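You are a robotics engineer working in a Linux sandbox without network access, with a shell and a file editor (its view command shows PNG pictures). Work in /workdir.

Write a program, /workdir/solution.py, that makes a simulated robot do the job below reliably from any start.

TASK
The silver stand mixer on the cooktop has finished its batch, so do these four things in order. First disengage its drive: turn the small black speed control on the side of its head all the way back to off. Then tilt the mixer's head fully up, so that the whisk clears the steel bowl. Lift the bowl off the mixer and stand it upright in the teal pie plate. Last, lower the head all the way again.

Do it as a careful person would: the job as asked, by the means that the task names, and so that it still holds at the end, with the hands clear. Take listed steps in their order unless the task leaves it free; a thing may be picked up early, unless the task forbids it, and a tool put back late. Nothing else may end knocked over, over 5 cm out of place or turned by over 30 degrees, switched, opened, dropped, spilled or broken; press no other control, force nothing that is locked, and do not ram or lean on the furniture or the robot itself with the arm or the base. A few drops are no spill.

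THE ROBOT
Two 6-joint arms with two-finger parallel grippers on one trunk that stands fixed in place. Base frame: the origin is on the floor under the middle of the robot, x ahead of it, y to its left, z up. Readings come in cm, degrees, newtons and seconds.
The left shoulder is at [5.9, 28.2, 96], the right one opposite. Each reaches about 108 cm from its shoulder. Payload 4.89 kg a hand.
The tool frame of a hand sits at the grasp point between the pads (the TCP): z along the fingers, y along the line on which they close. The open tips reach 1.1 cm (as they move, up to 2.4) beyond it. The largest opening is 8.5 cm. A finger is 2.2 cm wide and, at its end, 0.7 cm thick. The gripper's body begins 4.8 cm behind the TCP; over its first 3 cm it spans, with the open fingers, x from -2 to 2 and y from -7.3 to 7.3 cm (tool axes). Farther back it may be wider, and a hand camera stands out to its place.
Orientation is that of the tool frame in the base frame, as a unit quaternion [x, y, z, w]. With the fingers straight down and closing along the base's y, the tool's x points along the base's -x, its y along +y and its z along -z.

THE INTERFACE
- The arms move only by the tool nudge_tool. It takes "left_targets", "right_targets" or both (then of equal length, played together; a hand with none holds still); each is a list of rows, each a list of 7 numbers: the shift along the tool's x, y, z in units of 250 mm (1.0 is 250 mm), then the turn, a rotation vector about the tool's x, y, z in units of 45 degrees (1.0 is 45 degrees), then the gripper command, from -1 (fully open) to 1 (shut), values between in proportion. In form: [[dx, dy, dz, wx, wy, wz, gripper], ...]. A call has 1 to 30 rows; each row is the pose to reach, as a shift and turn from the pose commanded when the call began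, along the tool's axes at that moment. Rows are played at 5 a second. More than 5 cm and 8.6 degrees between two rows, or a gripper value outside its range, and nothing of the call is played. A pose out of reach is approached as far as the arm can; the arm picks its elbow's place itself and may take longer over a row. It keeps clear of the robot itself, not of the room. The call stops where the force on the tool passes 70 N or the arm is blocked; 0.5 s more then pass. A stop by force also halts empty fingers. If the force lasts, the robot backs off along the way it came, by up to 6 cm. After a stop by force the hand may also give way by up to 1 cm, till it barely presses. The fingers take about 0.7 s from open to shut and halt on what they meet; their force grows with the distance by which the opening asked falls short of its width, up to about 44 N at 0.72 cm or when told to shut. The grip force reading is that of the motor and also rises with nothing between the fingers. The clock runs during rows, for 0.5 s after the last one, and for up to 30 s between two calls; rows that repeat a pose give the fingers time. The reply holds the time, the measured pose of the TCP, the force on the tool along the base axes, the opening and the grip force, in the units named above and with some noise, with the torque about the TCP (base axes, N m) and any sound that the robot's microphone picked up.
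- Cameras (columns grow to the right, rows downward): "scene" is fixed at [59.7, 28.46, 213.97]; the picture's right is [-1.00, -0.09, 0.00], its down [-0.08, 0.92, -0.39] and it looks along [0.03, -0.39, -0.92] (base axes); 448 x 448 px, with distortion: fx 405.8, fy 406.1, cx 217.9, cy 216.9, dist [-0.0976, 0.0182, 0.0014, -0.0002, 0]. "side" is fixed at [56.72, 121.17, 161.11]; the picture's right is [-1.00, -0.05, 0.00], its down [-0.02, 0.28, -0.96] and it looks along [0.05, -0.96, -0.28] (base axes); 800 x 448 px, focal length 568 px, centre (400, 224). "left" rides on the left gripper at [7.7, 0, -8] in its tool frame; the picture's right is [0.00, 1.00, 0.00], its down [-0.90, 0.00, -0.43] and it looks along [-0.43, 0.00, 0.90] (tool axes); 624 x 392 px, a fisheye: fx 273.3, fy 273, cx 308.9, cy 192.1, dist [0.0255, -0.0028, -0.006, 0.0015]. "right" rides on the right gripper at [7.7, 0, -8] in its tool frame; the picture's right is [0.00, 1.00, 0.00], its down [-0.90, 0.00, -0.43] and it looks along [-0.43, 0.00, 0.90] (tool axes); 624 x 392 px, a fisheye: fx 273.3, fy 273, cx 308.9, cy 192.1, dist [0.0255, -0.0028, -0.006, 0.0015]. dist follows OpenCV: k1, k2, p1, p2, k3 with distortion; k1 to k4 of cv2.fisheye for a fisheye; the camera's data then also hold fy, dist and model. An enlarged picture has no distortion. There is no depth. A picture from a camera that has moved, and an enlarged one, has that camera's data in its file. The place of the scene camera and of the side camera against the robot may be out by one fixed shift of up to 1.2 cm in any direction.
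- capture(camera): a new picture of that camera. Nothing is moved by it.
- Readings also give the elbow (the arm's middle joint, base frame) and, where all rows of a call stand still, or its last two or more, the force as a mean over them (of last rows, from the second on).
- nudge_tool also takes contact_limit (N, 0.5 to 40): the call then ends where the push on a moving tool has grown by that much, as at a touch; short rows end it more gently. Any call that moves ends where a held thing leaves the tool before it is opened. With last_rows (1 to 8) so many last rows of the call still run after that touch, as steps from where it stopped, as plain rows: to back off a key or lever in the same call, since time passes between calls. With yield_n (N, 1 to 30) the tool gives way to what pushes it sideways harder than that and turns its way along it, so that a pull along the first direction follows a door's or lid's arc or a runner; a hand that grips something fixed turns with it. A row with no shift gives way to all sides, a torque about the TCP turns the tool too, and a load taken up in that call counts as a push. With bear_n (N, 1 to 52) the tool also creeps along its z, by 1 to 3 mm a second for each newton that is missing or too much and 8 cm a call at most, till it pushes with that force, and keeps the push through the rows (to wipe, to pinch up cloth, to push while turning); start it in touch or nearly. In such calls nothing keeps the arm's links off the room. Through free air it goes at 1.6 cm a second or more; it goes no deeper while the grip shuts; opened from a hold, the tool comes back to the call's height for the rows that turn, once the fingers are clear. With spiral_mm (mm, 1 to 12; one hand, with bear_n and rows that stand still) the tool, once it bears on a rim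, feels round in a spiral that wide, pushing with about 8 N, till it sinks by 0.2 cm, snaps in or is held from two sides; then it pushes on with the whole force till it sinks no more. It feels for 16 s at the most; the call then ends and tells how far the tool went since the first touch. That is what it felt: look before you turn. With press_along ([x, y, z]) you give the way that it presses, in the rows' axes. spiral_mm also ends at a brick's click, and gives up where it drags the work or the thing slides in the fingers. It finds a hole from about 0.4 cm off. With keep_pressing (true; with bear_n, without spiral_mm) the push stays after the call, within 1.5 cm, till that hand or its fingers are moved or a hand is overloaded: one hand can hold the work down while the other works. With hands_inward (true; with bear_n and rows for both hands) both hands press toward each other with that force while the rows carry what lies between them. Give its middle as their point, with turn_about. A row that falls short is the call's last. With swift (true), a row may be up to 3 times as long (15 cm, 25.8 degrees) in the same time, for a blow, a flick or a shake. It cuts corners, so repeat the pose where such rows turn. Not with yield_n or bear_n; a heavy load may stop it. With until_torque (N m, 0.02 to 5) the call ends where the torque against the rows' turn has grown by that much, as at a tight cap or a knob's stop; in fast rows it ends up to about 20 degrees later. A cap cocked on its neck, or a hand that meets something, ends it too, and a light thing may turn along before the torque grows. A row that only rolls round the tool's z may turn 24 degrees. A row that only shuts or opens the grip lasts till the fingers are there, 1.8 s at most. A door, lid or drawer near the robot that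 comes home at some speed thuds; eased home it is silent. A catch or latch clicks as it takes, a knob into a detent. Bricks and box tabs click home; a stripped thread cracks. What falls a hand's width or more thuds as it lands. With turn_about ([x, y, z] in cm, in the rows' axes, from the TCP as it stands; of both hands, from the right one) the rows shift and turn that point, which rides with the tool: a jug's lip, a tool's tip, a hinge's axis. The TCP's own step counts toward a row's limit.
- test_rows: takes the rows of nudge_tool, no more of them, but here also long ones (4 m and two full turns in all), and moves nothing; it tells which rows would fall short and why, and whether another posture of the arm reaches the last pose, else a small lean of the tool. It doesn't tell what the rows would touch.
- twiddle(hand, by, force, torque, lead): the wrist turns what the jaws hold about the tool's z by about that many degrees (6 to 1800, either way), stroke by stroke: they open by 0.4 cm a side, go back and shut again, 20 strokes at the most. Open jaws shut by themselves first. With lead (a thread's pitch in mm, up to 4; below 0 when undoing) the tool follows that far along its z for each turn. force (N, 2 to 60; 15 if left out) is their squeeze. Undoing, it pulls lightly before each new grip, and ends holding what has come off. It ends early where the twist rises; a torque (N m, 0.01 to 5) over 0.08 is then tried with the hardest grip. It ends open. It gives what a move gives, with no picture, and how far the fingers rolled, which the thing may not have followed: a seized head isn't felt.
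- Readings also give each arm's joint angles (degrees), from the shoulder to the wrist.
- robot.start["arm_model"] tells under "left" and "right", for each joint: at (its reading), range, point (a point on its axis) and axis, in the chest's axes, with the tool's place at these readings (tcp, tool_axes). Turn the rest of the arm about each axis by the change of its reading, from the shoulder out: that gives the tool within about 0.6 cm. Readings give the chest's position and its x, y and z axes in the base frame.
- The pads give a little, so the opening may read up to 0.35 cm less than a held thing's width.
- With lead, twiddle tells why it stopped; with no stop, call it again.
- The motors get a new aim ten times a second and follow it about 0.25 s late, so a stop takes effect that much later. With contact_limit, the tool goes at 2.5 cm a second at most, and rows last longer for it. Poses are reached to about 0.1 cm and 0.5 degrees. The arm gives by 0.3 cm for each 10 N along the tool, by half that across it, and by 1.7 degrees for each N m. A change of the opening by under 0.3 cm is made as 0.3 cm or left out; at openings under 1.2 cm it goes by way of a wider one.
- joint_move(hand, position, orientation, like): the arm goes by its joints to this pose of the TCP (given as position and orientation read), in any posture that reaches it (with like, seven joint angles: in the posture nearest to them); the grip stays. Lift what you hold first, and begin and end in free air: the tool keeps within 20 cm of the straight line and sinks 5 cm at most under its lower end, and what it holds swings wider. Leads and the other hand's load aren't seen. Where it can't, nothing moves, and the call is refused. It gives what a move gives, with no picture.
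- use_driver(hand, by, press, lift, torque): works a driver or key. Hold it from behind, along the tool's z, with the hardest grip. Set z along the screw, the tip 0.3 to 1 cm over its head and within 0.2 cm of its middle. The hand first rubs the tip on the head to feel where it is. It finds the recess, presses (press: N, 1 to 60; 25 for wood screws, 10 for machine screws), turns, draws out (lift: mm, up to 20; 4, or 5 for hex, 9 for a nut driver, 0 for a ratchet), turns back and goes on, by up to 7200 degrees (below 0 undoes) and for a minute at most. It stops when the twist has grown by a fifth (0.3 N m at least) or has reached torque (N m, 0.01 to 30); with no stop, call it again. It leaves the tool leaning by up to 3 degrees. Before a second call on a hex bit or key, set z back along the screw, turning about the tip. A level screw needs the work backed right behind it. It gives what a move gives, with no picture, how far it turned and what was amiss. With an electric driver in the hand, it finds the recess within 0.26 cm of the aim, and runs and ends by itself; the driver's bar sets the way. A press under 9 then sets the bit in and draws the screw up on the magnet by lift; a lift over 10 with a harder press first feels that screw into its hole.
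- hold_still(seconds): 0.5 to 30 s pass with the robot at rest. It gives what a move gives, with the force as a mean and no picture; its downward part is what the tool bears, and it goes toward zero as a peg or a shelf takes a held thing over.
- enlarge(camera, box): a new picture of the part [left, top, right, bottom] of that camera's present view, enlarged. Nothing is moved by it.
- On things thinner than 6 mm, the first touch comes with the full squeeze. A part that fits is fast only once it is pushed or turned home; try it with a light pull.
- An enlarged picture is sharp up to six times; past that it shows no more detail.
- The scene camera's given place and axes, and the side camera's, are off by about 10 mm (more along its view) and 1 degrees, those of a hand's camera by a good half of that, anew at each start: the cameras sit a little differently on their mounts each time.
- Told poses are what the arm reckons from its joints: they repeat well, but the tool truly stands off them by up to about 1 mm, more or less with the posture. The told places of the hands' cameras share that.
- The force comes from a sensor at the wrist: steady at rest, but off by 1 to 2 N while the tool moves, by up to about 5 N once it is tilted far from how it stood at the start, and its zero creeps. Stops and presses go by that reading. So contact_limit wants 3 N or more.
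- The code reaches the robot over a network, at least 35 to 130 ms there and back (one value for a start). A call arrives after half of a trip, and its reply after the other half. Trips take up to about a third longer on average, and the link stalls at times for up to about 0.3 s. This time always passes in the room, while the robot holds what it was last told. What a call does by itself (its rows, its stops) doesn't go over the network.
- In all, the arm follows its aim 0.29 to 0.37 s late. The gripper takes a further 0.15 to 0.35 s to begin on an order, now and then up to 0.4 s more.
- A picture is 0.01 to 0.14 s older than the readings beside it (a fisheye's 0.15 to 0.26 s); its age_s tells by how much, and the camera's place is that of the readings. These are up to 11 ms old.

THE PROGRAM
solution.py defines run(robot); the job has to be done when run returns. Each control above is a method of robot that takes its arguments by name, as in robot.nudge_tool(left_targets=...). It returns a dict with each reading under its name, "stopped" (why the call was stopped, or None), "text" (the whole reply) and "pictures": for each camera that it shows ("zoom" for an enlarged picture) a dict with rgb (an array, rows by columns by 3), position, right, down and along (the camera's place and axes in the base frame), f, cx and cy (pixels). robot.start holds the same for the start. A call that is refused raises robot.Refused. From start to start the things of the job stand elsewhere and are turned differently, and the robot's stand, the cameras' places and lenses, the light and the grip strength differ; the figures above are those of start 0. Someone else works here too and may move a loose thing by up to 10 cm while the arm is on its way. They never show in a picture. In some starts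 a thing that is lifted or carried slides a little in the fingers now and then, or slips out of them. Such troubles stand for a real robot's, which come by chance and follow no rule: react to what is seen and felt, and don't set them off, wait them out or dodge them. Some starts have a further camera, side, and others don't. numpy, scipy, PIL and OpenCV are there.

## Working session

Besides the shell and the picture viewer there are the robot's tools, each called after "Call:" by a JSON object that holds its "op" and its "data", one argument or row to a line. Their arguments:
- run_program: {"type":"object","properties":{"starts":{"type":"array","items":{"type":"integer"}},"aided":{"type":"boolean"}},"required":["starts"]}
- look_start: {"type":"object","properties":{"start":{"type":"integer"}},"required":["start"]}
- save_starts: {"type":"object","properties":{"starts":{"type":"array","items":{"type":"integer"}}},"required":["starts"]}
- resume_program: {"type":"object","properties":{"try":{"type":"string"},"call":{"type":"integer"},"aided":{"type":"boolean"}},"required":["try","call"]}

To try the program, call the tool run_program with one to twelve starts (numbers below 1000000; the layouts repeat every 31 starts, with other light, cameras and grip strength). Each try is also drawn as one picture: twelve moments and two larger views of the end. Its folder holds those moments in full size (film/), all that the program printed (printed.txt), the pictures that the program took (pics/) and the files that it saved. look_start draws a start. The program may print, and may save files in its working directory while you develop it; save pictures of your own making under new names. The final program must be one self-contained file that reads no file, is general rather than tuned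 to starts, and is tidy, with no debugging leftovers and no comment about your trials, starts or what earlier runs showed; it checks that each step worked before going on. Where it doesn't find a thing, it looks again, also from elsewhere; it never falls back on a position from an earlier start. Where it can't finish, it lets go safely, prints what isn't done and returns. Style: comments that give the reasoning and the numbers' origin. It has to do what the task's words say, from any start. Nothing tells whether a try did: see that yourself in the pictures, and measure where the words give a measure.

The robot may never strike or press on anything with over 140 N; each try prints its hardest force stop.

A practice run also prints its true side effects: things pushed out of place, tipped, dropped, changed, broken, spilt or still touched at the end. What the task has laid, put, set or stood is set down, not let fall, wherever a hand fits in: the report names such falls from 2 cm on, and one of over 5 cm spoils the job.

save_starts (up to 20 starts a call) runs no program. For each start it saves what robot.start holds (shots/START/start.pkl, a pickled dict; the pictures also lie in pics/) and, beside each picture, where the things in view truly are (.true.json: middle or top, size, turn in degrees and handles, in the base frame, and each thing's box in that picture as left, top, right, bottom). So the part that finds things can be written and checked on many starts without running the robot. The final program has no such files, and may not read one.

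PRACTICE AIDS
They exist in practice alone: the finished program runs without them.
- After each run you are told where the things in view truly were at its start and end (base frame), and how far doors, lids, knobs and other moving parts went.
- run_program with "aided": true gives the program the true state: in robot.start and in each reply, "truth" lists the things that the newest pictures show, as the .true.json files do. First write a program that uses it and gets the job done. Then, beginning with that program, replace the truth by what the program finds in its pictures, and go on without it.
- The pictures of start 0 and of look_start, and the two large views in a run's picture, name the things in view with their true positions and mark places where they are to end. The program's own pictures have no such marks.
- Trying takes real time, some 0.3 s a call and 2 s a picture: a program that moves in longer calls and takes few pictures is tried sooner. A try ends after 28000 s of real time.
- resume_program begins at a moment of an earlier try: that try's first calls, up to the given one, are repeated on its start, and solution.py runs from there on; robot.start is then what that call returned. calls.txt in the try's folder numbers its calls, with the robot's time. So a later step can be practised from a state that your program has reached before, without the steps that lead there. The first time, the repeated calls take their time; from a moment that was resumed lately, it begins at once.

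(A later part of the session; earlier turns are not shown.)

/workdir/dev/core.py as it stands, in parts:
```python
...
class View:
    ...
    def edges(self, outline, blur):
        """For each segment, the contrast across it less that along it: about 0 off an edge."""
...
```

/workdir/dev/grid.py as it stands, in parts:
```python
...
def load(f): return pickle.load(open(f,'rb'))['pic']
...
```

View /workdir/pics/a.png

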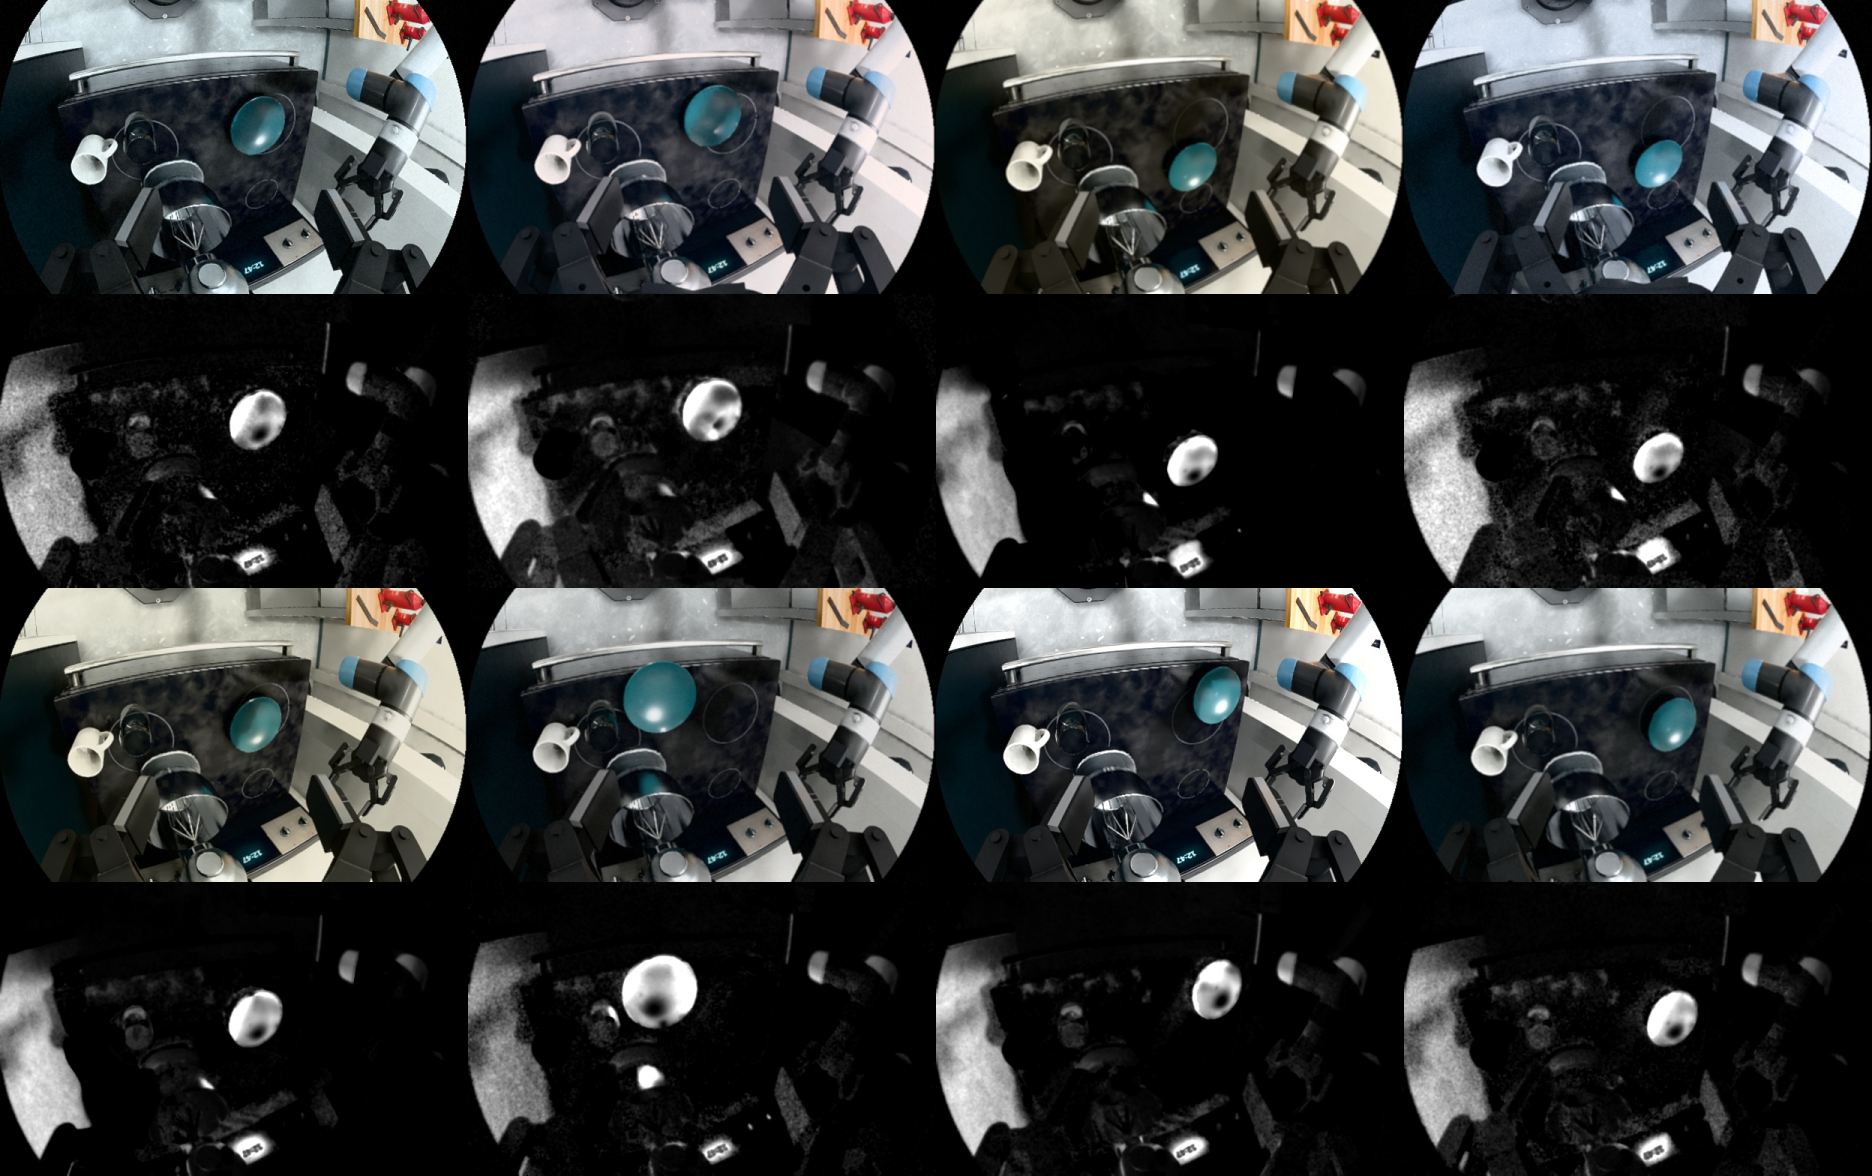

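View /workdir/pics/b.png

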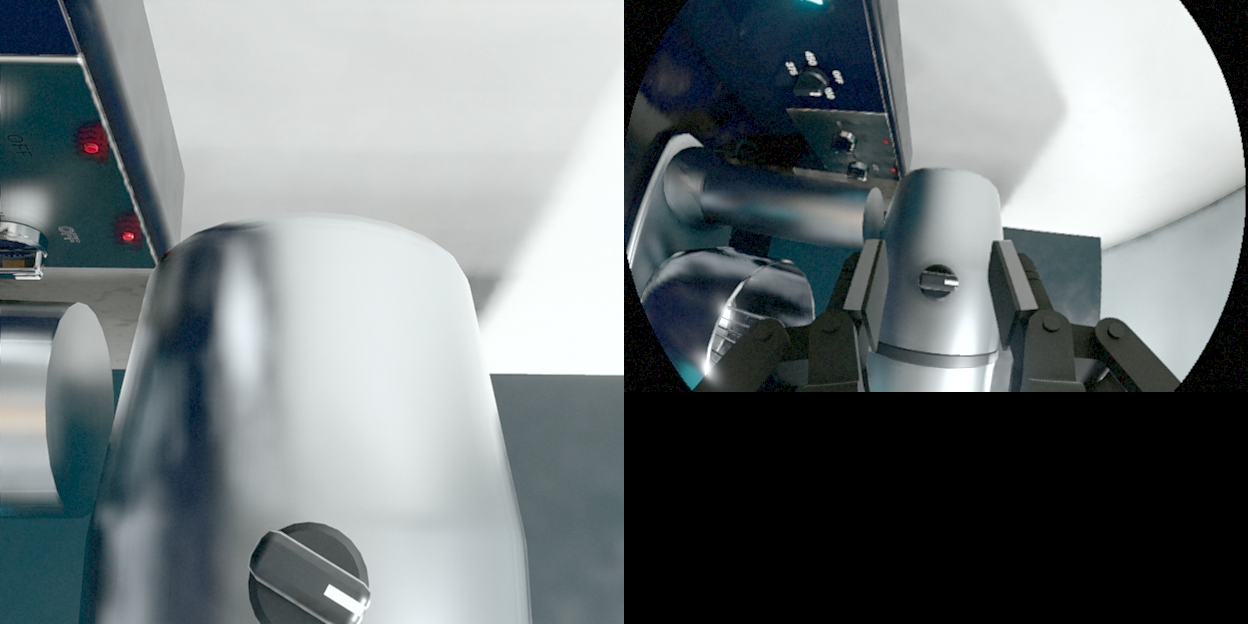

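```bash
cd /workdir/dev && cat > see.py <<'E'
"""Turns a stand mixer off, tilts its head up, stands its bowl in the pie plate and lowers the head.

Things are found by fitting outlines of their shapes to the pictures, and the last centimetre toward
them is felt by force. Every step begins with a fresh look, ends with a check and is repeated if that
fails. Units are cm, degrees and newtons, in the base frame unless said otherwise.
"""
import cv2
import numpy as np
from scipy.ndimage import map_coordinates
from scipy.optimize import minimize
from scipy.spatial.transform import Rotation

X, Y, UP = np.eye(3)

# Sizes of the things, measured in the cameras' pictures and by touch.
COOKTOP = 91.5

# The mixer, in its own axes: origin on the hinge, x toward its back, y toward the dial's side, z up.
HINGE_HEIGHT = 29.0                         # over the cooktop
FOOT_HEIGHT = 2.8                           # the flat foot that the bowl stands on
HEAD_RANGE = 50.0                           # between the hinge's two stops
HEAD_AXIS = 5.5                             # the head is a round body about a line this far over the hinge
HEAD_PROFILE = [(-24.9, 3.55), (-24.5, 4.1), (-17.8, 6.0), (-12.0, 6.2), (-3.15, 6.05),
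                (3.1, 4.95), (4.05, 3.2)]   # (x, radius)
BAND_EDGES, BAND_RADIUS = (-12.8, -11.8), 6.3       # the dark band round the head
HUB_FACE, HUB_RADIUS = -27.0, 2.2           # the short round cap on the nose, the head's only handhold
DIAL = np.array([-6.5, 6.3, HEAD_AXIS])     # where the speed control's axis leaves the head
DIAL_RANGE = 120.0                          # from off (paddle upright) toward the nose
DISC_HEIGHT, DISC_RADIUS = 0.4, 1.32        # the control is a disc with a paddle across it ...
PADDLE_HEIGHT, PADDLE = 2.2, (-1.3, 1.3, 0.5)       # (from, to, half width)
MARK = (0.3, 1.25, 0.13)                    # ... and a white mark on the paddle
WHISK_X = -17.0

BOWL_HEIGHT, RIM_RADIUS = 16.5, 10.3
BOWL_PROFILE = [(0.0, 5.3), (2.7, 8.2), (7.7, 9.7), (BOWL_HEIGHT, RIM_RADIUS)]      # (height, radius)
PLATE_RADIUS, PLATE_RIM, PLATE_FLOOR = 9.0, 3.0, 0.5        # heights over the cooktop

# A pad of the open gripper in tool axes: x, y beyond half the opening, and z, each (from, to).
PAD_X, PAD_Y, PAD_Z = (-1.0, 0.88), (0.2, 0.69), (-2.71, 0.78)


# ---------------------------------------------------------------- geometry

def unit(v):
    v = np.asarray(v, float)
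    return v / np.linalg.norm(v)


def turn(axis, degrees):
    return Rotation.from_rotvec(unit(axis) * np.radians(degrees)).as_matrix()


def frame(z, x_hint=None):
    """The orientation with this z axis whose x axis lies nearest to x_hint."""
    z = unit(z)
    if x_hint is None:
        x_hint = np.eye(3)[np.argmin(np.abs(z))]
    x = unit(x_hint - z * (x_hint @ z))
    return np.column_stack([x, np.cross(z, x), z])


def shifts(reach, step):
    """A grid of shifts that reaches this far along x, y and z."""
    counts = np.round(np.asarray(reach) / step)
    axes = np.meshgrid(*(np.arange(-n, n + 1) * step for n in counts), indexing="ij")
    return np.stack(axes, -1).reshape(-1, 3)


# An outline is an array (n, 2, 3) of short segments that should show as edges in a picture.

def polyline(points, pieces):
    points = np.asarray(points, float)
    at = np.linspace(0, len(points) - 1, (len(points) - 1) * pieces + 1)
    fine = np.column_stack([np.interp(at, np.arange(len(points)), c) for c in points.T])
    return np.stack([fine[:-1], fine[1:]], 1)


def ring(centre, axis, radius, pieces, facing=None):
    """A circle; with facing (the eye), only the 140 degrees of it that are turned toward that point."""
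    axes = frame(axis, None if facing is None else facing - centre)
    half = np.radians(180 if facing is None else 70)
    a = ((np.arange(pieces)[:, None, None] + [[0.4], [0.6]]) * 2 / pieces - 1) * half
    return centre + radius * (np.cos(a) * axes[:, 0] + np.sin(a) * axes[:, 1])


def round_body(origin, axis, profile):
    """Points on a body that is round about this axis, from its (height, radius) pairs."""
    circle = ring(np.zeros(3), axis, 1.0, 40)[:, 0]
    return np.concatenate([origin + height * axis + radius * circle for height, radius in profile])


def silhouette(points, eye, pieces):
    """The outline of the convex body through these points as the eye sees it, cut evenly."""
    seen = (points - eye) @ frame(points.mean(0) - eye)
    flat = seen[:, :2] / np.maximum(seen[:, 2:], 0.5)
    hull = cv2.convexHull(flat.astype(np.float32), returnPoints=False)[:, 0]
    hull = np.roll(hull, -np.argmin(flat[hull, 0]))
    hull = np.append(hull, hull[0])
    way = np.append(0, np.cumsum(np.linalg.norm(np.diff(flat[hull], axis=0), axis=1)))
    at = (np.arange(pieces)[:, None] + [0.4, 0.6]) * way[-1] / pieces
    return np.stack([np.interp(at, way, c) for c in points[hull].T], -1)


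# ---------------------------------------------------------------- pictures

class View:
    """One picture with its camera."""

    def __init__(self, picture, shift=0.0):
        self.data = picture
        self.eye = picture["position"] + shift
        self.axes = np.column_stack([picture["right"], picture["down"], picture["along"]])
        self.rgb = cv2.GaussianBlur(picture["rgb"].astype(np.float32), (0, 0), 0.8)
        self.tensors = {}

    def project(self, points):
        x, y, z = np.moveaxis((points - self.eye) @ self.axes, -1, 0)
        model, k = self.data.get("model"), self.data.get("dist")
        if model == "fisheye":
            r = np.hypot(x, y) + 1e-9
            a = np.arctan2(r, z)
            gain = a * np.polyval([k[3], k[2], k[1], k[0], 1], np.minimum(a, 1.5) ** 2) / r
            x, y = x * gain, y * gain
        else:
            x, y = x / np.maximum(z, 1e-3), y / np.maximum(z, 1e-3)
            if model == "radial":
                r2 = np.minimum(x * x + y * y, 1.5)
                gain = np.polyval([k[4], k[1], k[0], 1], r2)
                x, y = (x * gain + 2 * k[2] * x * y + k[3] * (r2 + 2 * x * x),
                        y * gain + 2 * k[3] * x * y + k[2] * (r2 + 2 * y * y))
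        f = self.data["f"]
        return np.stack([self.data["cx"] + f * x, self.data["cy"] + self.data.get("fy", f) * y], -1)

    @staticmethod
    def sample(image, pixels):
        return map_coordinates(image, [pixels[..., 1], pixels[..., 0]], order=1, cval=0.0)

    def tensor(self, blur, at):
        """The colour structure tensor, spread by blur cm near that point: it shows steps and thin lines alike."""
        pixels = max(0.7, round(2 * blur * self.data["f"] / np.linalg.norm(at - self.eye)) / 2)
        if pixels not in self.tensors:
            # The logarithm makes contrast independent of exposure; the offset hushes grain in the dark.
            log = np.log(self.rgb + 20)
            gx = cv2.Sobel(log, cv2.CV_32F, 1, 0, scale=1 / 8)
            gy = cv2.Sobel(log, cv2.CV_32F, 0, 1, scale=1 / 8)
            self.tensors[pixels] = [cv2.GaussianBlur(t.mean(2), (0, 0), pixels)
                                    for t in (gx * gx, gx * gy, gy * gy)]
        return self.tensors[pixels]

    def match(self, outline, tensor):
        """The mean contrast across an outline's segments less that along them: about 0 off an edge."""
        ends = self.project(outline)
        t = ends[..., 1, :] - ends[..., 0, :]
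        t /= np.linalg.norm(t, axis=-1, keepdims=True) + 1e-9
        xx, xy, yy = (self.sample(part, ends.mean(-2)) for part in tensor)
        along = np.maximum(xx * t[..., 0] ** 2 + 2 * xy * t[..., 0] * t[..., 1] + yy * t[..., 1] ** 2, 0)
        along, across = np.sqrt(along), np.sqrt(np.maximum(xx + yy - along, 0))
        # A strong edge (0.1 per pixel or more) counts little more than a fair one, so glints don't rule.
        return ((across - along) / (across + along + 0.06)).mean(-1)

    def teal(self):
        """0 to 1: how far green and blue together stand over red, with the colour cast taken out."""
        # The large offset keeps dark teal, as of the fridge, well under the plate's.
        log = np.log(self.rgb + 60)
        grey = log.mean(2, keepdims=True)
        red, green, blue = np.moveaxis(log - np.median((log - grey)[grey[..., 0] > np.median(grey)], 0), 2, 0)
        return np.clip((np.minimum(green, blue) - red - np.abs(blue - green) / 2) / 0.3, 0, 1)


def climb(score, start, scales):
    """Local search for the best score, with first steps of these sizes."""
    simplex = np.vstack([np.zeros(len(start)), np.eye(len(start))])
    found = minimize(lambda p: -score(start + p * scales), simplex[0], method="Nelder-Mead",
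                     options={"initial_simplex": simplex, "xatol": 0.04, "fatol": 2e-4})
    return start + found.x * scales, -found.fun


def fit(guesses, views, reach, step):
    """The shape that matches the views best, with its score.

    Each guess is tried at a grid of shifts on edges blurred to suit the grid's step. The best few
    distinct ones are then climbed, in all their pose's numbers, on sharper and sharper edges.
    """
    grid, at = shifts(reach, step), guesses[0].position
    tried = []
    for guess in guesses:
        scores = 0
        for view in views:
            outline, tensor = guess.outline(view.eye), view.tensor(step / 2, at)
            scores += np.concatenate([view.match(outline + part[:, None, None], tensor)
                                      for part in np.array_split(grid, len(grid) // 500 + 1)])
        for _ in range(2):
            best = np.argmax(scores)
            tried.append((scores[best], guess.shifted(grid[best])))
            scores[np.linalg.norm(grid - grid[best], axis=1) < 2.5 * step] = -np.inf

    def sharpen(shape, blur):
        tensors = [view.tensor(blur, shape.position) for view in views]

        def score(pose):
            trial = shape.at_pose(pose)
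            return np.mean([view.match(trial.outline(view.eye), tensor) for view, tensor in zip(views, tensors)])

        pose, best_score = climb(score, shape.pose, 2 * blur * np.array(shape.SCALES))
        return shape.at_pose(pose, best_score)

    tried.sort(key=lambda entry: -entry[0])
    rough = [sharpen(shape, step / 3) for _, shape in tried[:4]]
    return sharpen(max(rough, key=lambda shape: shape.score), step / 7)


# ---------------------------------------------------------------- the things

class Shape:
    """Something to fit. Its pose is a position and some angles; SCALES says how much of each makes about 1 cm."""

    SCALES = (1, 1, 1)

    def __init__(self, pose, score=0.0):
        self.pose, self.score = np.asarray(pose, float), score
        self.position = self.pose[:3]

    def at_pose(self, pose, score=0.0):
        return type(self)(pose, score)

    def shifted(self, shift):
        return self.at_pose(np.append(self.position + shift, self.pose[3:]))


class Pads(Shape):
    """The pads of a fully open gripper, in tool axes."""

    def outline(self, eye):
        (far, near), (root, tip) = PAD_X, PAD_Z
        parts = []
        for side in (-1, 1):
            inner, outer = side * (8.53 / 2 + np.array(PAD_Y))
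            face = inner - side * 0.3
            parts += [polyline([[near, y, root], [near, y, tip]], 8) for y in (inner, outer)]
            parts += [polyline([[near, inner, z], [near, outer, z]], 4) for z in (root, tip)]
            parts.append(polyline([[near - 0.3, face, tip], [far, face, tip], [far, face, root + 0.5]], 4))
        return np.concatenate(parts) + self.position


class Mixer(Shape):
    """The mixer: its hinge's place, its turn on the cooktop and its head's tilt."""

    SCALES = (1, 1, 1, 3, 3)

    def __init__(self, pose, score=0.0):
        super().__init__(pose, score)
        self.yaw, self.tilt = self.pose[3:]
        self.axes = turn(UP, self.yaw)
        self.head_axes = self.axes @ turn(Y, self.tilt)

    def tilted(self, tilt):
        return Mixer([*self.position, self.yaw, tilt])

    def at(self, point):
        return self.position + self.axes @ point

    def on_head(self, point):
        return self.position + self.head_axes @ point

    def outline(self, eye):
        back, side, _ = self.head_axes.T
        core = self.on_head([0, 0, HEAD_AXIS])
        hub, disc = core + HUB_FACE * back, self.on_head(DIAL + DISC_HEIGHT * Y)
        parts = [silhouette(round_body(core, back, HEAD_PROFILE), eye, 60)]
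        if unit(eye - hub) @ -back > 0.8:           # from the front, the nose hides the band
            parts.append(ring(hub, back, HUB_RADIUS, 24))
        else:
            parts += [ring(core + x * back, back, BAND_RADIUS, 12, eye) for x in BAND_EDGES]
            parts += [ring(hub, back, HUB_RADIUS, 8, eye), ring(disc, side, DISC_RADIUS, 16)]
        return np.concatenate(parts)


class Dial(Shape):
    """The speed control: where its axis leaves the head, and how far it is turned up from off."""

    SCALES = (1, 1, 1, 40)

    def __init__(self, pose, axes, score=0.0):
        super().__init__(pose, score)
        self.angle, self.axes = self.pose[3], axes

    def at_pose(self, pose, score=0.0):
        return Dial(pose, self.axes, score)

    def outline(self, eye):
        across, out, along = (self.axes @ turn(-Y, self.angle)).T
        top = self.position + PADDLE_HEIGHT * out
        parts = [ring(self.position + DISC_HEIGHT * out, out, DISC_RADIUS, 24)]
        for low, high, half in (PADDLE, MARK):
            parts += [polyline([top + low * along + w * across, top + high * along + w * across], 6)
                      for w in (-half, half)]
        return np.concatenate(parts)


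class Bowl(Shape):
    """The bowl: the middle of its rim, and its lean as a rotation vector about x and y."""

    SCALES = (1, 1, 1, 5, 5)

    def __init__(self, pose, score=0.0):
        super().__init__(pose, score)
        self.lean = np.linalg.norm(self.pose[3:])
        self.axes = Rotation.from_rotvec(np.radians([*self.pose[3:], 0])).as_matrix()
        self.foot = self.position - BOWL_HEIGHT * self.axes[:, 2]

    def body(self):
        return round_body(self.foot, self.axes[:, 2], BOWL_PROFILE)

    def outline(self, eye):
        # The wall mirrors the room and is faint against it, so the bright rim gets most of the weight.
        return np.concatenate([ring(self.position, self.axes[:, 2], RIM_RADIUS, 60),
                               silhouette(self.body(), eye, 30)])


def fit_plate(views, bowl, near, reach):
    """The middle of the plate's rim and a score: a circle with teal just inside and none just outside.

    What the bowl hides, or mirrors of the plate, is left out. Rim that should show and doesn't counts
    against a place, so the score is about half the share of the rim that was really seen.
    """
    circle = ring(np.zeros(3), UP, 1.0, 72)[:, 0]
    maps = []
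    for view in views:
        teal = view.teal()
        clear = np.ones_like(teal)
        hidden = view.project(silhouette(bowl.body(), view.eye, 120)[:, 0]).round().astype(np.int32)
        cv2.fillPoly(clear, [hidden], 0)
        maps.append((view, teal, cv2.erode(clear, np.ones((3, 3)))))

    def score(centres, margin):
        total = 0
        for view, teal, clear in maps:
            inside, outside = (view.project(centres[:, None] + (PLATE_RADIUS + m) * circle)
                               for m in (-margin, margin))
            step = view.sample(teal, inside) - view.sample(teal, outside)
            total += (view.sample(clear, inside) * view.sample(clear, outside) * (step - 0.25)).mean(1)
        return total

    centres = np.array([*near[:2], COOKTOP + PLATE_RIM]) + shifts([reach, reach, 0], 0.6)
    centre = centres[np.argmax(score(centres, 0.7))]
    centres = centre + shifts([1, 1, 0], 0.1)
    scores = np.mean([score(centres, margin) for margin in (0.2, 0.4, 0.6)], 0)
    return centres[np.argmax(scores)], scores.max()
E
cat > dv.py <<'E'
import see,pickle,json,glob,time,numpy as np,cv2
from see import *
from PIL import Image
np.set_printoptions(precision=2,suppress=True,linewidth=170)
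def save(name,*ims):
    H=max(i.shape[0] for i in ims)
    Image.fromarray(np.hstack([np.pad(i,((0,H-i.shape[0]),(0,0),(0,0))) for i in ims])).save(f'/workdir/pics/{name}.png')
def tile(name,ims,cols):
    H=max(i.shape[0] for i in ims); W=max(i.shape[1] for i in ims)
    ims=[np.pad(i,((0,H-i.shape[0]),(0,W-i.shape[1]),(0,0))) for i in ims]; ims+= [ims[0]*0]*(-len(ims)%cols)
    save(name,np.vstack([np.hstack(ims[i:i+cols]) for i in range(0,len(ims),cols)]))
def truth(s):
    T={}
    for f in glob.glob(f'/workdir/shots/{s}/pics/*.true.json'):
        for t in json.load(open(f))['things']: T[t['name']]=t
    return T
def start(s): return pickle.load(open(f'/workdir/shots/{s}/start.pkl','rb'))
def draw(v,o,sc=2,box=None,g=0.6):
    im=cv2.resize((255*(v.data['rgb']/255.)**g).astype(np.uint8),None,fx=sc,fy=sc,interpolation=cv2.INTER_CUBIC)
    uv=v.project(o).mean(1)
    for q in uv: cv2.circle(im,tuple(int(x) for x in np.clip((q+.5)*sc,-9999,9999)),1,(255,0,0),-1)
    if box:
        c=np.clip((uv.min(0)+uv.max(0))/2*sc,box//2,None).astype(int); im=im[c[1]-box//2:c[1]+box//2,c[0]-box//2:c[0]+box//2]; im=np.pad(im,((0,box-im.shape[0]),(0,box-im.shape[1]),(0,0)))
    return im
def inhand(pic,p,R):
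    v=View(pic); v.eye,v.axes=(v.eye-p)@R,R.T@v.axes; return v
def spose(d,h): return np.array(d[h+'_position']),Rotation.from_quat(d[h+'_orientation']).as_matrix()
def mount(views):
    f=fit([Pads([0,0,0])],views,[1.8,1.4,2.4],0.16); return -f.position,f.score
E
cat > u1.py <<'E'
from dv import *
DS=pickle.load(open('ds.pkl','rb'))
for s,d in DS.items():
    P=np.array(d['T']['silver mixer head']['pivot']); t0=time.time()
    M={}
    for h,n in (('left','L0'),('right','R0')):
        vs=[inhand(d['start']['pictures'][h],*spose(d['start'],h)),inhand(d[n]['pic'],d[n]['p'],d[n]['R'])]
        a=mount(vs[:1]); b=mount(vs[1:]); c=mount(vs); M[n[0]]=c[0]
        print(s,h,a[0],'%.2f'%a[1],b[0],'%.2f'%b[1],c[0],'%.2f'%c[1])
    d['M']=M; t1=time.time()
    V={n:View(d[n]['pic'],d[n]['R']@M[n[0]]) for n in ('L0','L1','L2','L3','R0','R1','R2')}
    g=Mixer([*(P+[1,-1.3,0.4]),0,0])
    for names in (['L0'],['L0','L1'],['R0'],['L0','R0'],['L0','R0','R1']):
        m=fit([g],[V[n] for n in names],[3,3,1],0.7); print('   ',names,m.pose-np.r_[P,0,0],'hub',m.on_head([-26.4,0,5.5])-P-[-26.4,0,5.5],'dial',m.on_head(DIAL)-P-DIAL,'%.2f'%m.score)
    bowl=Bowl([*(P+[-17,0,-9.7]),0,0]); c,sc=fit_plate([V['R2']],bowl,P+[-25,15,0],35)
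    print('    plate',c-d['T']['pie plate']['centre'],'%.2f'%sc,'t %.1f %.1f'%(t1-t0,time.time()-t1))
pickle.dump({s:d['M'] for s,d in DS.items()},open('mounts.pkl','wb'))
E
python3 u1.py
```

```text
1 left [-1.14  0.2   0.68] 0.61 [-1.34  0.29  0.65] 0.57 [-1.21  0.22  0.61] 0.44
1 right [-0.58 -0.34  0.99] 0.52 [-0.5  -0.39  0.96] 0.54 [-0.54 -0.36  0.99] 0.50
    ['L0'] [-0.77  0.12  0.42 -0.23 -0.08] hub [-0.77  0.22  0.39] dial [-0.75  0.14  0.42] 0.42
    ['L0', 'L1'] [-0.23 -0.31  0.21  1.02  0.57] hub [-0.16 -0.78  0.47] dial [-0.28 -0.43  0.27] 0.35
    ['R0'] [ 1.49 -0.97  0.29 -2.83  0.53] hub [1.57 0.33 0.53] dial [ 1.86 -0.66  0.35] 0.35
    ['L0', 'R0'] [-0.69  0.3   0.57 -0.05 -1.37] hub [-0.81  0.33 -0.07] dial [-0.81  0.31  0.41] 0.35
    ['L0', 'R0', 'R1'] [-0.49  0.35  0.49  0.41 -1.75] hub [-0.64  0.16 -0.32] dial [-0.7   0.3   0.29] 0.30
    plate [-0.7  0.   1.5] 0.29 t 3.8 3.0
3 left [ 0.06 -0.08 -0.61] 0.60 [-0.17 -0.   -0.72] 0.50 [ 0.04 -0.08 -0.6 ] 0.46
3 right [-0.77  0.25  0.18] 0.61 [-0.77  0.25  0.16] 0.55 [-0.77  0.25  0.17] 0.58
    ['L0'] [ 0.04  0.49  0.3   0.09 -0.45] hub [-0.01  0.45  0.09] dial [-0.02  0.48  0.25] 0.39
    ['L0', 'L1'] [0.35 0.22 0.18 1.26 0.06] hub [ 0.36 -0.36  0.21] dial [0.22 0.08 0.19] 0.34
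    ['R0'] [-0.11 -0.62  0.43 -0.81 -0.45] hub [-0.15 -0.25  0.23] dial [-0.07 -0.53  0.38] 0.27
    ['L0', 'R0'] [0.26 0.07 0.21 0.79 0.18] hub [ 0.28 -0.3   0.29] dial [ 0.19 -0.02  0.23] 0.31
    ['L0', 'R0', 'R1'] [0.15 0.07 0.17 0.27 0.22] hub [ 0.17 -0.06  0.27] dial [0.14 0.04 0.2 ] 0.28
    plate [-0.5 -1.   1.5] 0.24 t 4.1 2.8
6 left [-0.78 -0.43  0.03] 0.62 [-0.6  -0.59 -0.01] 0.55 [-0.8  -0.43  0.12] 0.44
6 right [-0.2  -0.29  0.61] 0.59 [-0.16 -0.3   0.56] 0.55 [-0.18 -0.29  0.58] 0.57
    ['L0'] [-0.14  0.3   0.21  0.45  0.  ] hub [-0.14  0.09  0.21] dial [-0.19  0.24  0.21] 0.45
    ['L0', 'L1'] [ 0.14  0.06  0.27  1.15 -0.01] hub [ 0.15 -0.47  0.26] dial [ 0.02 -0.07  0.27] 0.38
    ['R0'] [-0.45 -0.24  1.15 -0.56 -2.04] hub [-0.63  0.02  0.21] dial [-0.58 -0.17  0.92] 0.35
    ['L0', 'R0'] [-0.12  0.32  0.23  0.69  0.19] hub [-0.1   0.01  0.32] dial [-0.17  0.25  0.26] 0.38
    ['L0', 'R0', 'R1'] [-0.23  0.26  0.23  0.53  0.33] hub [-0.19  0.02  0.38] dial [-0.25  0.2   0.27] 0.35
    plate [-0.1 -0.4  1.5] 0.13 t 3.7 2.5
7 left [-0.47 -0.34  0.05] 0.63 [-0.25 -0.29  0.11] 0.55 [-0.37 -0.32  0.01] 0.46
7 right [ 0.01 -0.31 -0.46] 0.62 [ 0.04 -0.29 -0.52] 0.55 [ 0.03 -0.3  -0.49] 0.58
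    ['L0'] [-0.55  0.2   0.07 -0.23  0.19] hub [-0.53  0.31  0.15] dial [-0.5   0.23  0.09] 0.42
    ['L0', 'L1'] [-0.07 -0.09 -0.06  1.23  0.62] hub [-0.01 -0.65  0.22] dial [-0.15 -0.22  0.01] 0.36
    ['R0'] [-0.35  0.09  0.91  0.36 -1.58] hub [-0.49 -0.08  0.18] dial [-0.54  0.05  0.72] 0.31
    ['L0', 'R0'] [-0.37  0.03  0.06  0.54  0.29] hub [-0.34 -0.21  0.2 ] dial [-0.4  -0.03  0.09] 0.35
    ['L0', 'R0', 'R1'] [-0.33 -0.13 -0.03 -0.06  0.57] hub [-0.27 -0.11  0.23] dial [-0.27 -0.13  0.03] 0.32
    plate [-0.7 -0.6  1.5] 0.19 t 3.9 3.0
9 left [-0.67 -0.38  0.38] 0.64 [-0.55 -0.38  0.54] 0.57 [-0.59 -0.38  0.55] 0.50
9 right [-0.4  -0.09  0.63] 0.62 [-0.4  -0.11  0.53] 0.58 [-0.4  -0.1   0.59] 0.58
    ['L0'] [ 0.02  0.51  0.2   0.62 -0.21] hub [0.   0.22 0.1 ] dial [-0.07  0.43  0.17] 0.41
    ['L0', 'L1'] [ 0.27  0.21 -0.06  1.31  0.61] hub [ 0.34 -0.39  0.22] dial [0.19 0.06 0.01] 0.37
    ['R0'] [-0.11 -0.68  0.2  -0.72 -0.27] hub [-0.13 -0.35  0.07] dial [-0.06 -0.6   0.17] 0.31
    ['L0', 'R0'] [0.15 0.51 0.1  1.92 0.2 ] hub [ 0.18 -0.37  0.19] dial [-0.04  0.29  0.12] 0.35
    ['L0', 'R0', 'R1'] [0.04 0.37 0.03 1.24 0.75] hub [ 0.12 -0.2   0.37] dial [-0.02  0.23  0.12] 0.32
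    plate [-0.4 -1.   1.5] 0.32 t 3.8 2.3
11 left [-0.27 -0.06 -0.68] 0.52 [-0.29  0.04 -0.47] 0.52 [-0.27 -0.01 -0.57] 0.48
11 right [-0.88  0.16  0.88] 0.61 [-0.88  0.2   0.89] 0.59 [-0.89  0.18  0.89] 0.59
    ['L0'] [-0.39  0.36  0.91  0.08 -0.88] hub [-0.47  0.33  0.5 ] dial [-0.48  0.36  0.81] 0.41
    ['L0', 'L1'] [ 0.17 -0.09  0.6   1.55 -0.3 ] hub [ 0.15 -0.81  0.47] dial [-0.03 -0.27  0.57] 0.33
    ['R0'] [-0.44 -0.26 -0.02 -0.63 -0.39] hub [-0.48  0.03 -0.2 ] dial [-0.41 -0.19 -0.07] 0.35
    ['L0', 'R0'] [-0.09  0.33  1.04  0.5  -2.6 ] hub [-0.31  0.1  -0.16] dial [-0.38  0.27  0.74] 0.32
    ['L0', 'R0', 'R1'] [ 0.04  0.08  0.97  0.05 -2.8 ] hub [-0.2   0.06 -0.33] dial [-0.23  0.07  0.64] 0.29
    plate [-0.3 -0.5  1.5] 0.27 t 3.7 2.5
13 left [-0.23  0.08 -0.17] 0.65 [-0.52  0.16 -0.27] 0.57 [-0.26  0.06 -0.16] 0.45
13 right [-0.42 -0.    0.79] 0.62 [-0.35 -0.04  0.7 ] 0.64 [-0.38 -0.02  0.74] 0.61
    ['L0'] [ 0.13  0.5   0.02  0.33 -0.02] hub [0.13 0.35 0.01] dial [0.1  0.46 0.02] 0.42
    ['L0', 'L1'] [ 0.42  0.3  -0.13  1.53  0.23] hub [ 0.45 -0.41 -0.03] dial [ 0.27  0.12 -0.11] 0.37
    ['R0'] [-0.57  0.12  0.4   0.09 -0.86] hub [-0.65  0.08  0.01] dial [-0.66  0.11  0.31] 0.33
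    ['L0', 'R0'] [ 0.2   0.36 -0.08  0.66  0.44] hub [0.25 0.06 0.12] dial [ 0.17  0.29 -0.03] 0.36
    ['L0', 'R0', 'R1'] [ 0.04  0.25 -0.15  0.4   0.74] hub [0.11 0.07 0.19] dial [ 0.07  0.21 -0.07] 0.32
    plate [ 0.1 -0.7  1.5] 0.28 t 4.0 3.1
23 left [ 0.32  0.03 -1.79] 0.60 [ 0.27 -0.13 -1.89] 0.59 [ 0.29 -0.04 -1.82] 0.48
23 right [-0.42  0.58  0.45] 0.58 [-0.34  0.58  0.45] 0.54 [-0.38  0.58  0.44] 0.55
    ['L0'] [-0.17  0.48  0.13  0.45 -0.18] hub [-0.18  0.27  0.05] dial [-0.23  0.43  0.11] 0.45
    ['L0', 'L1'] [ 0.24 -0.03 -0.02  0.65  0.05] hub [ 0.25 -0.33  0.01] dial [ 0.18 -0.1  -0.01] 0.38
    ['R0'] [-0.29 -0.07  1.35 -0.46 -2.33] hub [-0.49  0.15  0.27] dial [-0.46 -0.01  1.08] 0.35
    ['L0', 'R0'] [-0.05  0.28  0.04  0.88  0.68] hub [ 0.02 -0.13  0.36] dial [-0.08  0.18  0.12] 0.37
    ['L0', 'R0', 'R1'] [-0.15  0.06 -0.13 -0.13  1.26] hub [-0.03  0.12  0.45] dial [-0.02  0.07  0.01] 0.35
    plate [ 0.2 -0.8  1.5] 0.22 t 3.8 2.8
```

```bash
cd /workdir/dev && cat > u2.py <<'E'
from dv import *
DS=pickle.load(open('ds.pkl','rb')); MM=pickle.load(open('mounts.pkl','rb'))
ims=[];ims2=[]
for s,d in DS.items():
    v=View(d['R2']['pic'],d['R2']['R']@MM[s]['R']); c=np.array(d['T']['pie plate']['centre'])
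    g=np.linspace(-12,12,240); U,W=np.meshgrid(g,g); Pn=np.stack([c[0]+U,c[1]-W,U*0+94.5],-1); uv=v.project(Pn).astype(np.float32)
    for src,L in (((255*(v.data['rgb']/255.)**.6).astype(np.uint8),ims),(np.repeat((v.teal()*255).astype(np.uint8)[...,None],3,2),ims2)):
        im=cv2.remap(src,uv[...,0],uv[...,1],cv2.INTER_CUBIC)
        for a in range(0,360,10): cv2.circle(im,(int(120+90*np.cos(np.radians(a))),int(120+90*np.sin(np.radians(a)))),1,(255,0,0),-1)
        L.append(im)
    print(s,d['T']['pie plate'])
tile('a',ims+ims2,8)
E
python3 u2.py
```

```text
1 {'name': 'pie plate', 'centre': [61.3, 11.8, 93.0], 'size': [18.4, 17.5, 3.0], 'yaw': -148.0, 'tilt': 0, 'foot_top_z': [91.5, 94.5]}
3 {'name': 'pie plate', 'centre': [58.0, 9.5, 93.0], 'size': [18.4, 17.5, 3.0], 'yaw': -49.0, 'tilt': 0, 'foot_top_z': [91.5, 94.5]}
6 {'name': 'pie plate', 'centre': [79.9, 18.2, 93.0], 'size': [18.4, 17.5, 3.0], 'yaw': 129.0, 'tilt': 0, 'foot_top_z': [91.5, 94.5]}
7 {'name': 'pie plate', 'centre': [74.8, 17.7, 93.0], 'size': [18.4, 17.5, 3.0], 'yaw': -41.0, 'tilt': 0, 'foot_top_z': [91.5, 94.5]}
9 {'name': 'pie plate', 'centre': [69.7, 13.2, 93.0], 'size': [18.4, 17.5, 3.0], 'yaw': -71.0, 'tilt': 0, 'foot_top_z': [91.5, 94.5]}
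11 {'name': 'pie plate', 'centre': [58.3, -5.7, 93.0], 'size': [18.4, 17.5, 3.0], 'yaw': -7.0, 'tilt': 0, 'foot_top_z': [91.5, 94.5]}
13 {'name': 'pie plate', 'centre': [61.1, 26.5, 93.0], 'size': [18.4, 17.5, 3.0], 'yaw': -90.0, 'tilt': 0, 'foot_top_z': [91.5, 94.5]}
23 {'name': 'pie plate', 'centre': [69.9, 18.1, 93.0], 'size': [18.4, 17.5, 3.0], 'yaw': -98.0, 'tilt': 0, 'foot_top_z': [91.5, 94.5]}
```

View /workdir/pics/a.png

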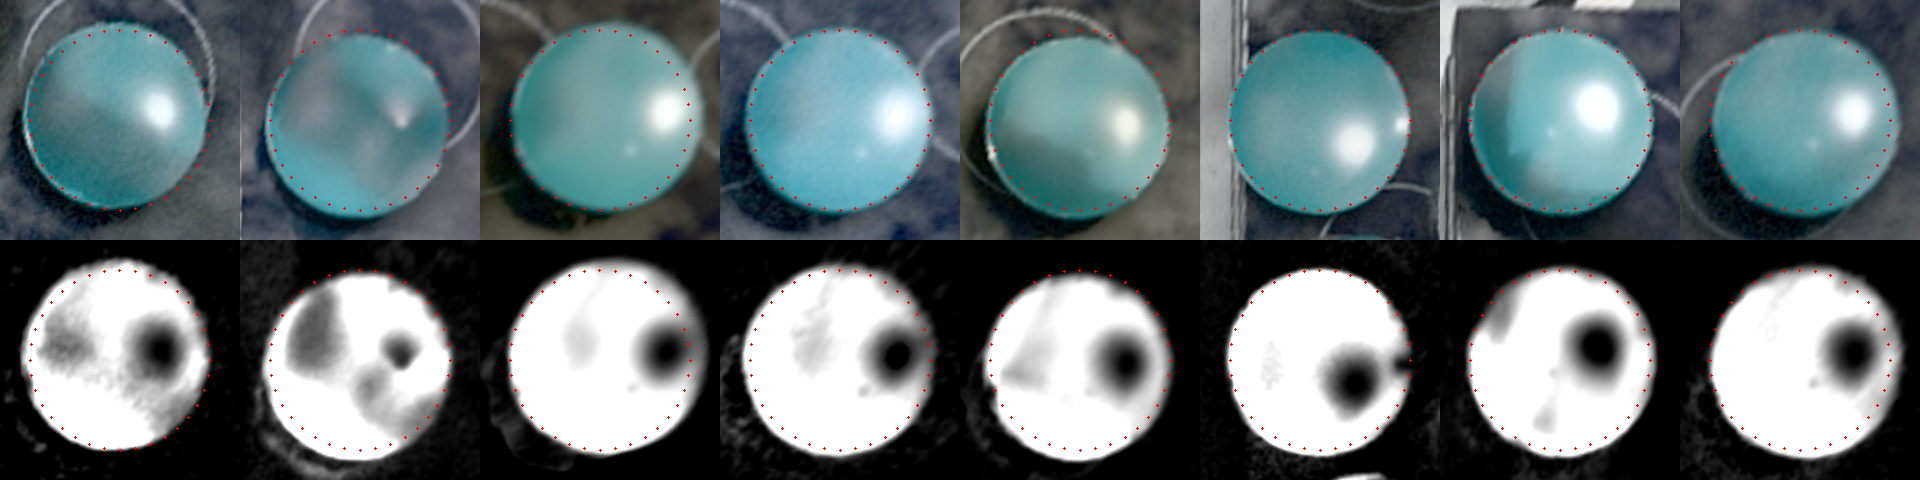

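```bash
cd /workdir/dev && python3 - <<'E'
s=open('see.py').read()
s=s.replace("/ 0.3, 0, 1)","/ 0.4, 0, 1)").replace("= 9.0, 3.0, 0.5","= 9.3, 3.0, 0.5").replace("score(centres, 0.7)","score(centres, 0.9)").replace("(0.2, 0.4, 0.6)","(0.3, 0.6, 0.9)")
open('see.py','w').write(s)
E
cat > u3.py <<'E'
from dv import *
DS=pickle.load(open('ds.pkl','rb')); MM=pickle.load(open('mounts.pkl','rb'))
for r in (9.1,9.3,9.5):
  see.PLATE_RADIUS=r; E=[]
  for s,d in DS.items():
    P=np.array(d['T']['silver mixer head']['pivot'])
    v=View(d['R2']['pic'],d['R2']['R']@MM[s]['R']); c=np.array(d['T']['pie plate']['centre'])
    bowl=Bowl([*(P+[-17,0,-9.7]),0,0]); p,sc=fit_plate([v],bowl,P+[-25,15,0],35); b=fit([bowl],[v],[2,2,1],0.6)
    E.append([*(p-c)[:2],sc,*(b.pose-bowl.pose),b.score])
  print(r); print(np.array(E))
E
python3 u3.py; cat ../runs/007_start0/printed.txt | cut -c1-200 | head -50
```

```text
9.1
[[-0.6   0.2   0.38  0.2   0.5  -0.77  0.15  0.76  0.41]
 [-0.3  -0.9   0.37 -0.02 -0.26 -0.1  -0.81  0.94  0.42]
 [ 0.2  -0.2   0.29  0.18  0.1   0.53 -0.47 -0.78  0.36]
 [-0.5  -0.4   0.35  0.25  0.21 -0.12 -0.9  -0.43  0.4 ]
 [-0.3  -0.9   0.42  0.1  -0.11  0.11 -1.6   0.44  0.43]
 [-0.2  -0.3   0.49 -0.11 -0.29 -0.23 -0.73  0.92  0.41]
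 [ 0.2  -0.5   0.4   1.11  0.46 -0.84 -3.62  0.44  0.38]
 [ 0.4  -0.6   0.34 -0.17 -0.28  0.34 -0.75  0.57  0.43]]
9.3
[[-0.5   0.3   0.41  0.2   0.5  -0.77  0.15  0.76  0.41]
 [-0.3  -0.8   0.39 -0.02 -0.26 -0.1  -0.81  0.94  0.42]
 [ 0.4   0.    0.35  0.18  0.1   0.53 -0.47 -0.78  0.36]
 [-0.3  -0.3   0.4   0.25  0.21 -0.12 -0.9  -0.43  0.4 ]
 [-0.2  -0.8   0.41  0.1  -0.11  0.11 -1.6   0.44  0.43]
 [-0.1  -0.3   0.53 -0.11 -0.29 -0.23 -0.73  0.92  0.41]
 [ 0.2  -0.4   0.42  1.11  0.46 -0.84 -3.62  0.44  0.38]
 [ 0.6  -0.5   0.39 -0.17 -0.28  0.34 -0.75  0.57  0.43]]
9.5
[[-0.4   0.4   0.38  0.2   0.5  -0.77  0.15  0.76  0.41]
 [-0.2  -0.7   0.35 -0.02 -0.26 -0.1  -0.81  0.94  0.42]
 [ 0.6   0.1   0.4   0.18  0.1   0.53 -0.47 -0.78  0.36]
 [-0.1  -0.1   0.42  0.25  0.21 -0.12 -0.9  -0.43  0.4 ]
 [-0.1  -0.7   0.35  0.1  -0.11  0.11 -1.6   0.44  0.43]
 [ 0.   -0.3   0.48 -0.11 -0.29 -0.23 -0.73  0.92  0.41]
 [ 0.2  -0.2   0.39  1.11  0.46 -0.84 -3.62  0.44  0.38]
 [ 0.7  -0.4   0.4  -0.17 -0.28  0.34 -0.75  0.57  0.43]]
 t 60.3 p [ 64.13   2.56 112.9 ] F [0.1, 2.1, -0.2] T [-0.24, -0.04, -0.09] gap 8.48 0.0 q [17, 12, 0, 91, 133, 72, -27]  
above t 63.9 p [73.26 -8.12 97.84] F [0.3, 2.9, -1.1] T [-0.38, -0.07, -0.17] gap 0.0 35.6 q [23, 37, 0, 78, 147, 75, -22]  
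touch t 65.8 p [73.27 -8.15 96.86] F [1.1, 2.3, 0.2] T [-0.31, 0.03, -0.17] gap 0.0 33.8 q [23, 37, 0, 79, 148, 75, -22] stopped in row 6 (left hand): the force on the tool changed by as much as was a
[73.22 -8.07 96.9 ]
press t 66.9 p [73.27 -8.15 96.86] F [0.4, 1.7, 10.2] T [-0.31, -0.05, -0.11] gap 0.0 33.3 q [23, 37, 0, 79, 148, 75, -22]  
up3 t 68.3 p [ 70.51 -14.97 126.36] F [-12.2, -1.8, -27.3] T [0.3, 0.26, 0.27] gap 4.39 44.2 q [17, 16, 0, 103, 205, 107, 1]  
   left [-0.1, 2.5, 11.1] [73.28, -8.15, 96.86]
up15 t 71.3 p [ 72.36 -14.96 131.97] F [-18.4, 1.0, -23.3] T [-0.07, 0.13, -0.73] gap 4.39 43.8 q [17, 12, 0, 94, 187, 106, 2]  
   left [1.4, 1.2, 9.8] [73.27, -8.15, 96.86]
up29 t 74.4 p [ 75.98 -14.96 137.95] F [-18.9, -2.1, -18.9] T [0.38, 0.15, 0.73] gap 4.39 44.1 q [15, 14, 0, 79, 166, 105, 4]  
   left [1.0, 2.2, 10.3] [73.27, -8.15, 96.86]
 {'mixer head': (27.2, [91.6, -15.0, 130.0]), 'ixing bowl': (None, [80.7, -14.9, 102.6]), 'tand mixer': (None, [87.0, -15.0, 105.2])}
up42 t 77.4 p [ 80.42 -14.94 142.53] F [-20.2, -0.1, -13.2] T [-0.1, 0.58, -0.21] gap 4.39 44.1 q [14, 20, 0, 59, 146, 103, 5]  
   left [2.0, 1.6, 9.8] [73.28, -8.14, 96.86]
 {'mixer head': (40.6, [94.0, -15.0, 131.3]), 'ixing bowl': (None, [80.6, -14.9, 102.6]), 'tand mixer': (None, [87.0, -15.0, 105.2])}
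up48 t 79.4 p [ 82.79 -14.96 144.3 ] F [-20.3, 1.5, -11.0] T [-0.16, 0.54, -0.28] gap 4.39 44.1 q [13, 24, 0, 48, 137, 102, 5]  
   left [1.8, 1.7, 9.8] [73.28, -8.14, 96.86]
 {'mixer head': (46.8, [95.2, -15.0, 131.8]), 'ixing bowl': (None, [80.6, -14.9, 102.6]), 'tand mixer': (None, [87.0, -15.0, 105.2])}
up50 t 80.6 p [ 83.59 -14.99 144.82] F [-20.1, 1.8, -9.3] T [-0.35, 0.55, -0.28] gap 4.39 43.7 q [13, 26, 0, 44, 133, 101, 5]  
   left [2.2, 1.5, 9.8] [73.27, -8.14, 96.86]
 {'mixer head': (48.8, [95.6, -15.0, 131.9]), 'ixing bowl': (None, [80.6, -14.9, 102.6]), 'tand mixer': (None, [87.0, -15.0, 105.2])}
up52 t 81.8 p [ 84.35 -14.96 145.2 ] F [-23.2, 0.5, -13.5] T [-0.24, 0.37, -0.25] gap 4.39 43.4 q [13, 28, 0, 39, 130, 101, 6]  
   left [2.9, 1.8, 11.7] [73.28, -8.14, 97.01]
 {'mixer head': (50.0, [96.0, -15.0, 132.0]), 'ixing bowl': (None, [80.7, -14.9, 102.7]), 'tand mixer': (None, [87.1, -15.0, 105.3])}
up53.5 t 83.0 p [ 84.98 -14.96 145.43] F [-25.2, -0.5, -15.9] T [-0.34, 0.35, -0.73] gap 4.39 44.2 q [12, 30, 0, 36, 127, 101, 6]  
   left [3.3, 1.3, 16.8] [73.33, -8.15, 97.36]
 {'mixer head': (50.0, [96.5, -15.0, 132.0]), 'ixing bowl': (None, [80.8, -14.9, 102.9]), 'tand mixer': (None, [87.2, -15.0, 105.5])}
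up55 t 84.2 p [ 85.63 -14.97 145.66] F [-27.1, -3.7, -18.3] T [0.24, 0.42, 0.47] gap 4.39 43.4 q [12, 32, 0, 32, 124, 101, 6]  
   left [3.6, 1.2, 22.9] [73.32, -8.15, 97.72]
 {'mixer head': (50.0, [97.0, -15.0, 132.1]), 'ixing bowl': (None, [81.0, -14.9, 103.2]), 'tand mixer': (None, [87.4, -15.0, 105.7])}
relax t 85.3 p [ 84.06 -14.99 145.12] F [-10.2, 2.5, -3.1] T [-0.4, 0.27, -0.66] gap 4.39 43.9 q [13, 27, 0, 42, 133, 101, 6]  
 {'mixer head': (50.0, [95.8, -15.0, 131.9]), 'ixing bowl': (None, [80.6, -14.9, 102.6]), 'tand mixer': (None, [87.0, -15.0, 105.2])}
released {'mixer head': (50.0, [95.8, -15.0, 131.9]), 'ixing bowl': (None, [80.6, -14.9, 102.6]), 'tand mixer': (None, [87.0, -15.0, 105.2])}
released2 {'mixer head': (49.9, [95.8, -15.0, 131.9]), 'ixing bowl': (None, [80.6, -14.9, 102.6]), 'tand mixer': (None, [87.0, -15.0, 105.2])}
later {'mixer head': (49.9, [95.8, -15.0, 131.9]), 'ixing bowl': (None, [80.6, -14.9, 102.6]), 'tand mixer': (None, [87.0, -15.0, 105.2])}
```

```bash
cd /workdir/dev && cat > u4.py <<'E'
from dv import *
DS=pickle.load(open('ds.pkl','rb'))
ims=[]
for s in (1,11,13):
    d=DS[s]; v0=inhand(d['start']['pictures']['left'],*spose(d['start'],'left')); m,sc=mount([v0])
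    o=Pads(-m).outline(0)
    for v in (v0,inhand(d['L0']['pic'],d['L0']['p'],d['L0']['R'])):
        im=draw(v,o,4,g=0.45); uv=v.project(o).mean(1)*4; y0=int(uv[:,1].min())-30
        a=int(uv[:,0].min())-30; b=int(uv[:,0].max())+30
        ims.append(np.hstack([im[y0:y0+400,a:a+300],im[y0:y0+400,b-300:b]]))
    print(s,m,d['L0']['gap'],v0.eye,v.eye,v0.axes[:,2],v.axes[:,2])
tile('a',ims,2)
E
python3 u4.py
```

```text
1 [-1.14  0.2   0.68] 8.51 [ 7.65  0.13 -8.01] [ 7.84  0.01 -7.98] [-0.43 -0.    0.9 ] [-0.43  0.    0.9 ]
11 [-0.27 -0.06 -0.68] 8.52 [ 7.74  0.13 -8.  ] [ 7.73  0.   -8.08] [-0.43 -0.    0.9 ] [-0.43  0.    0.9 ]
13 [-0.23  0.08 -0.17] 8.5 [ 7.57  0.08 -8.01] [ 7.87 -0.02 -7.89] [-0.43 -0.    0.9 ] [-0.43  0.    0.9 ]
```

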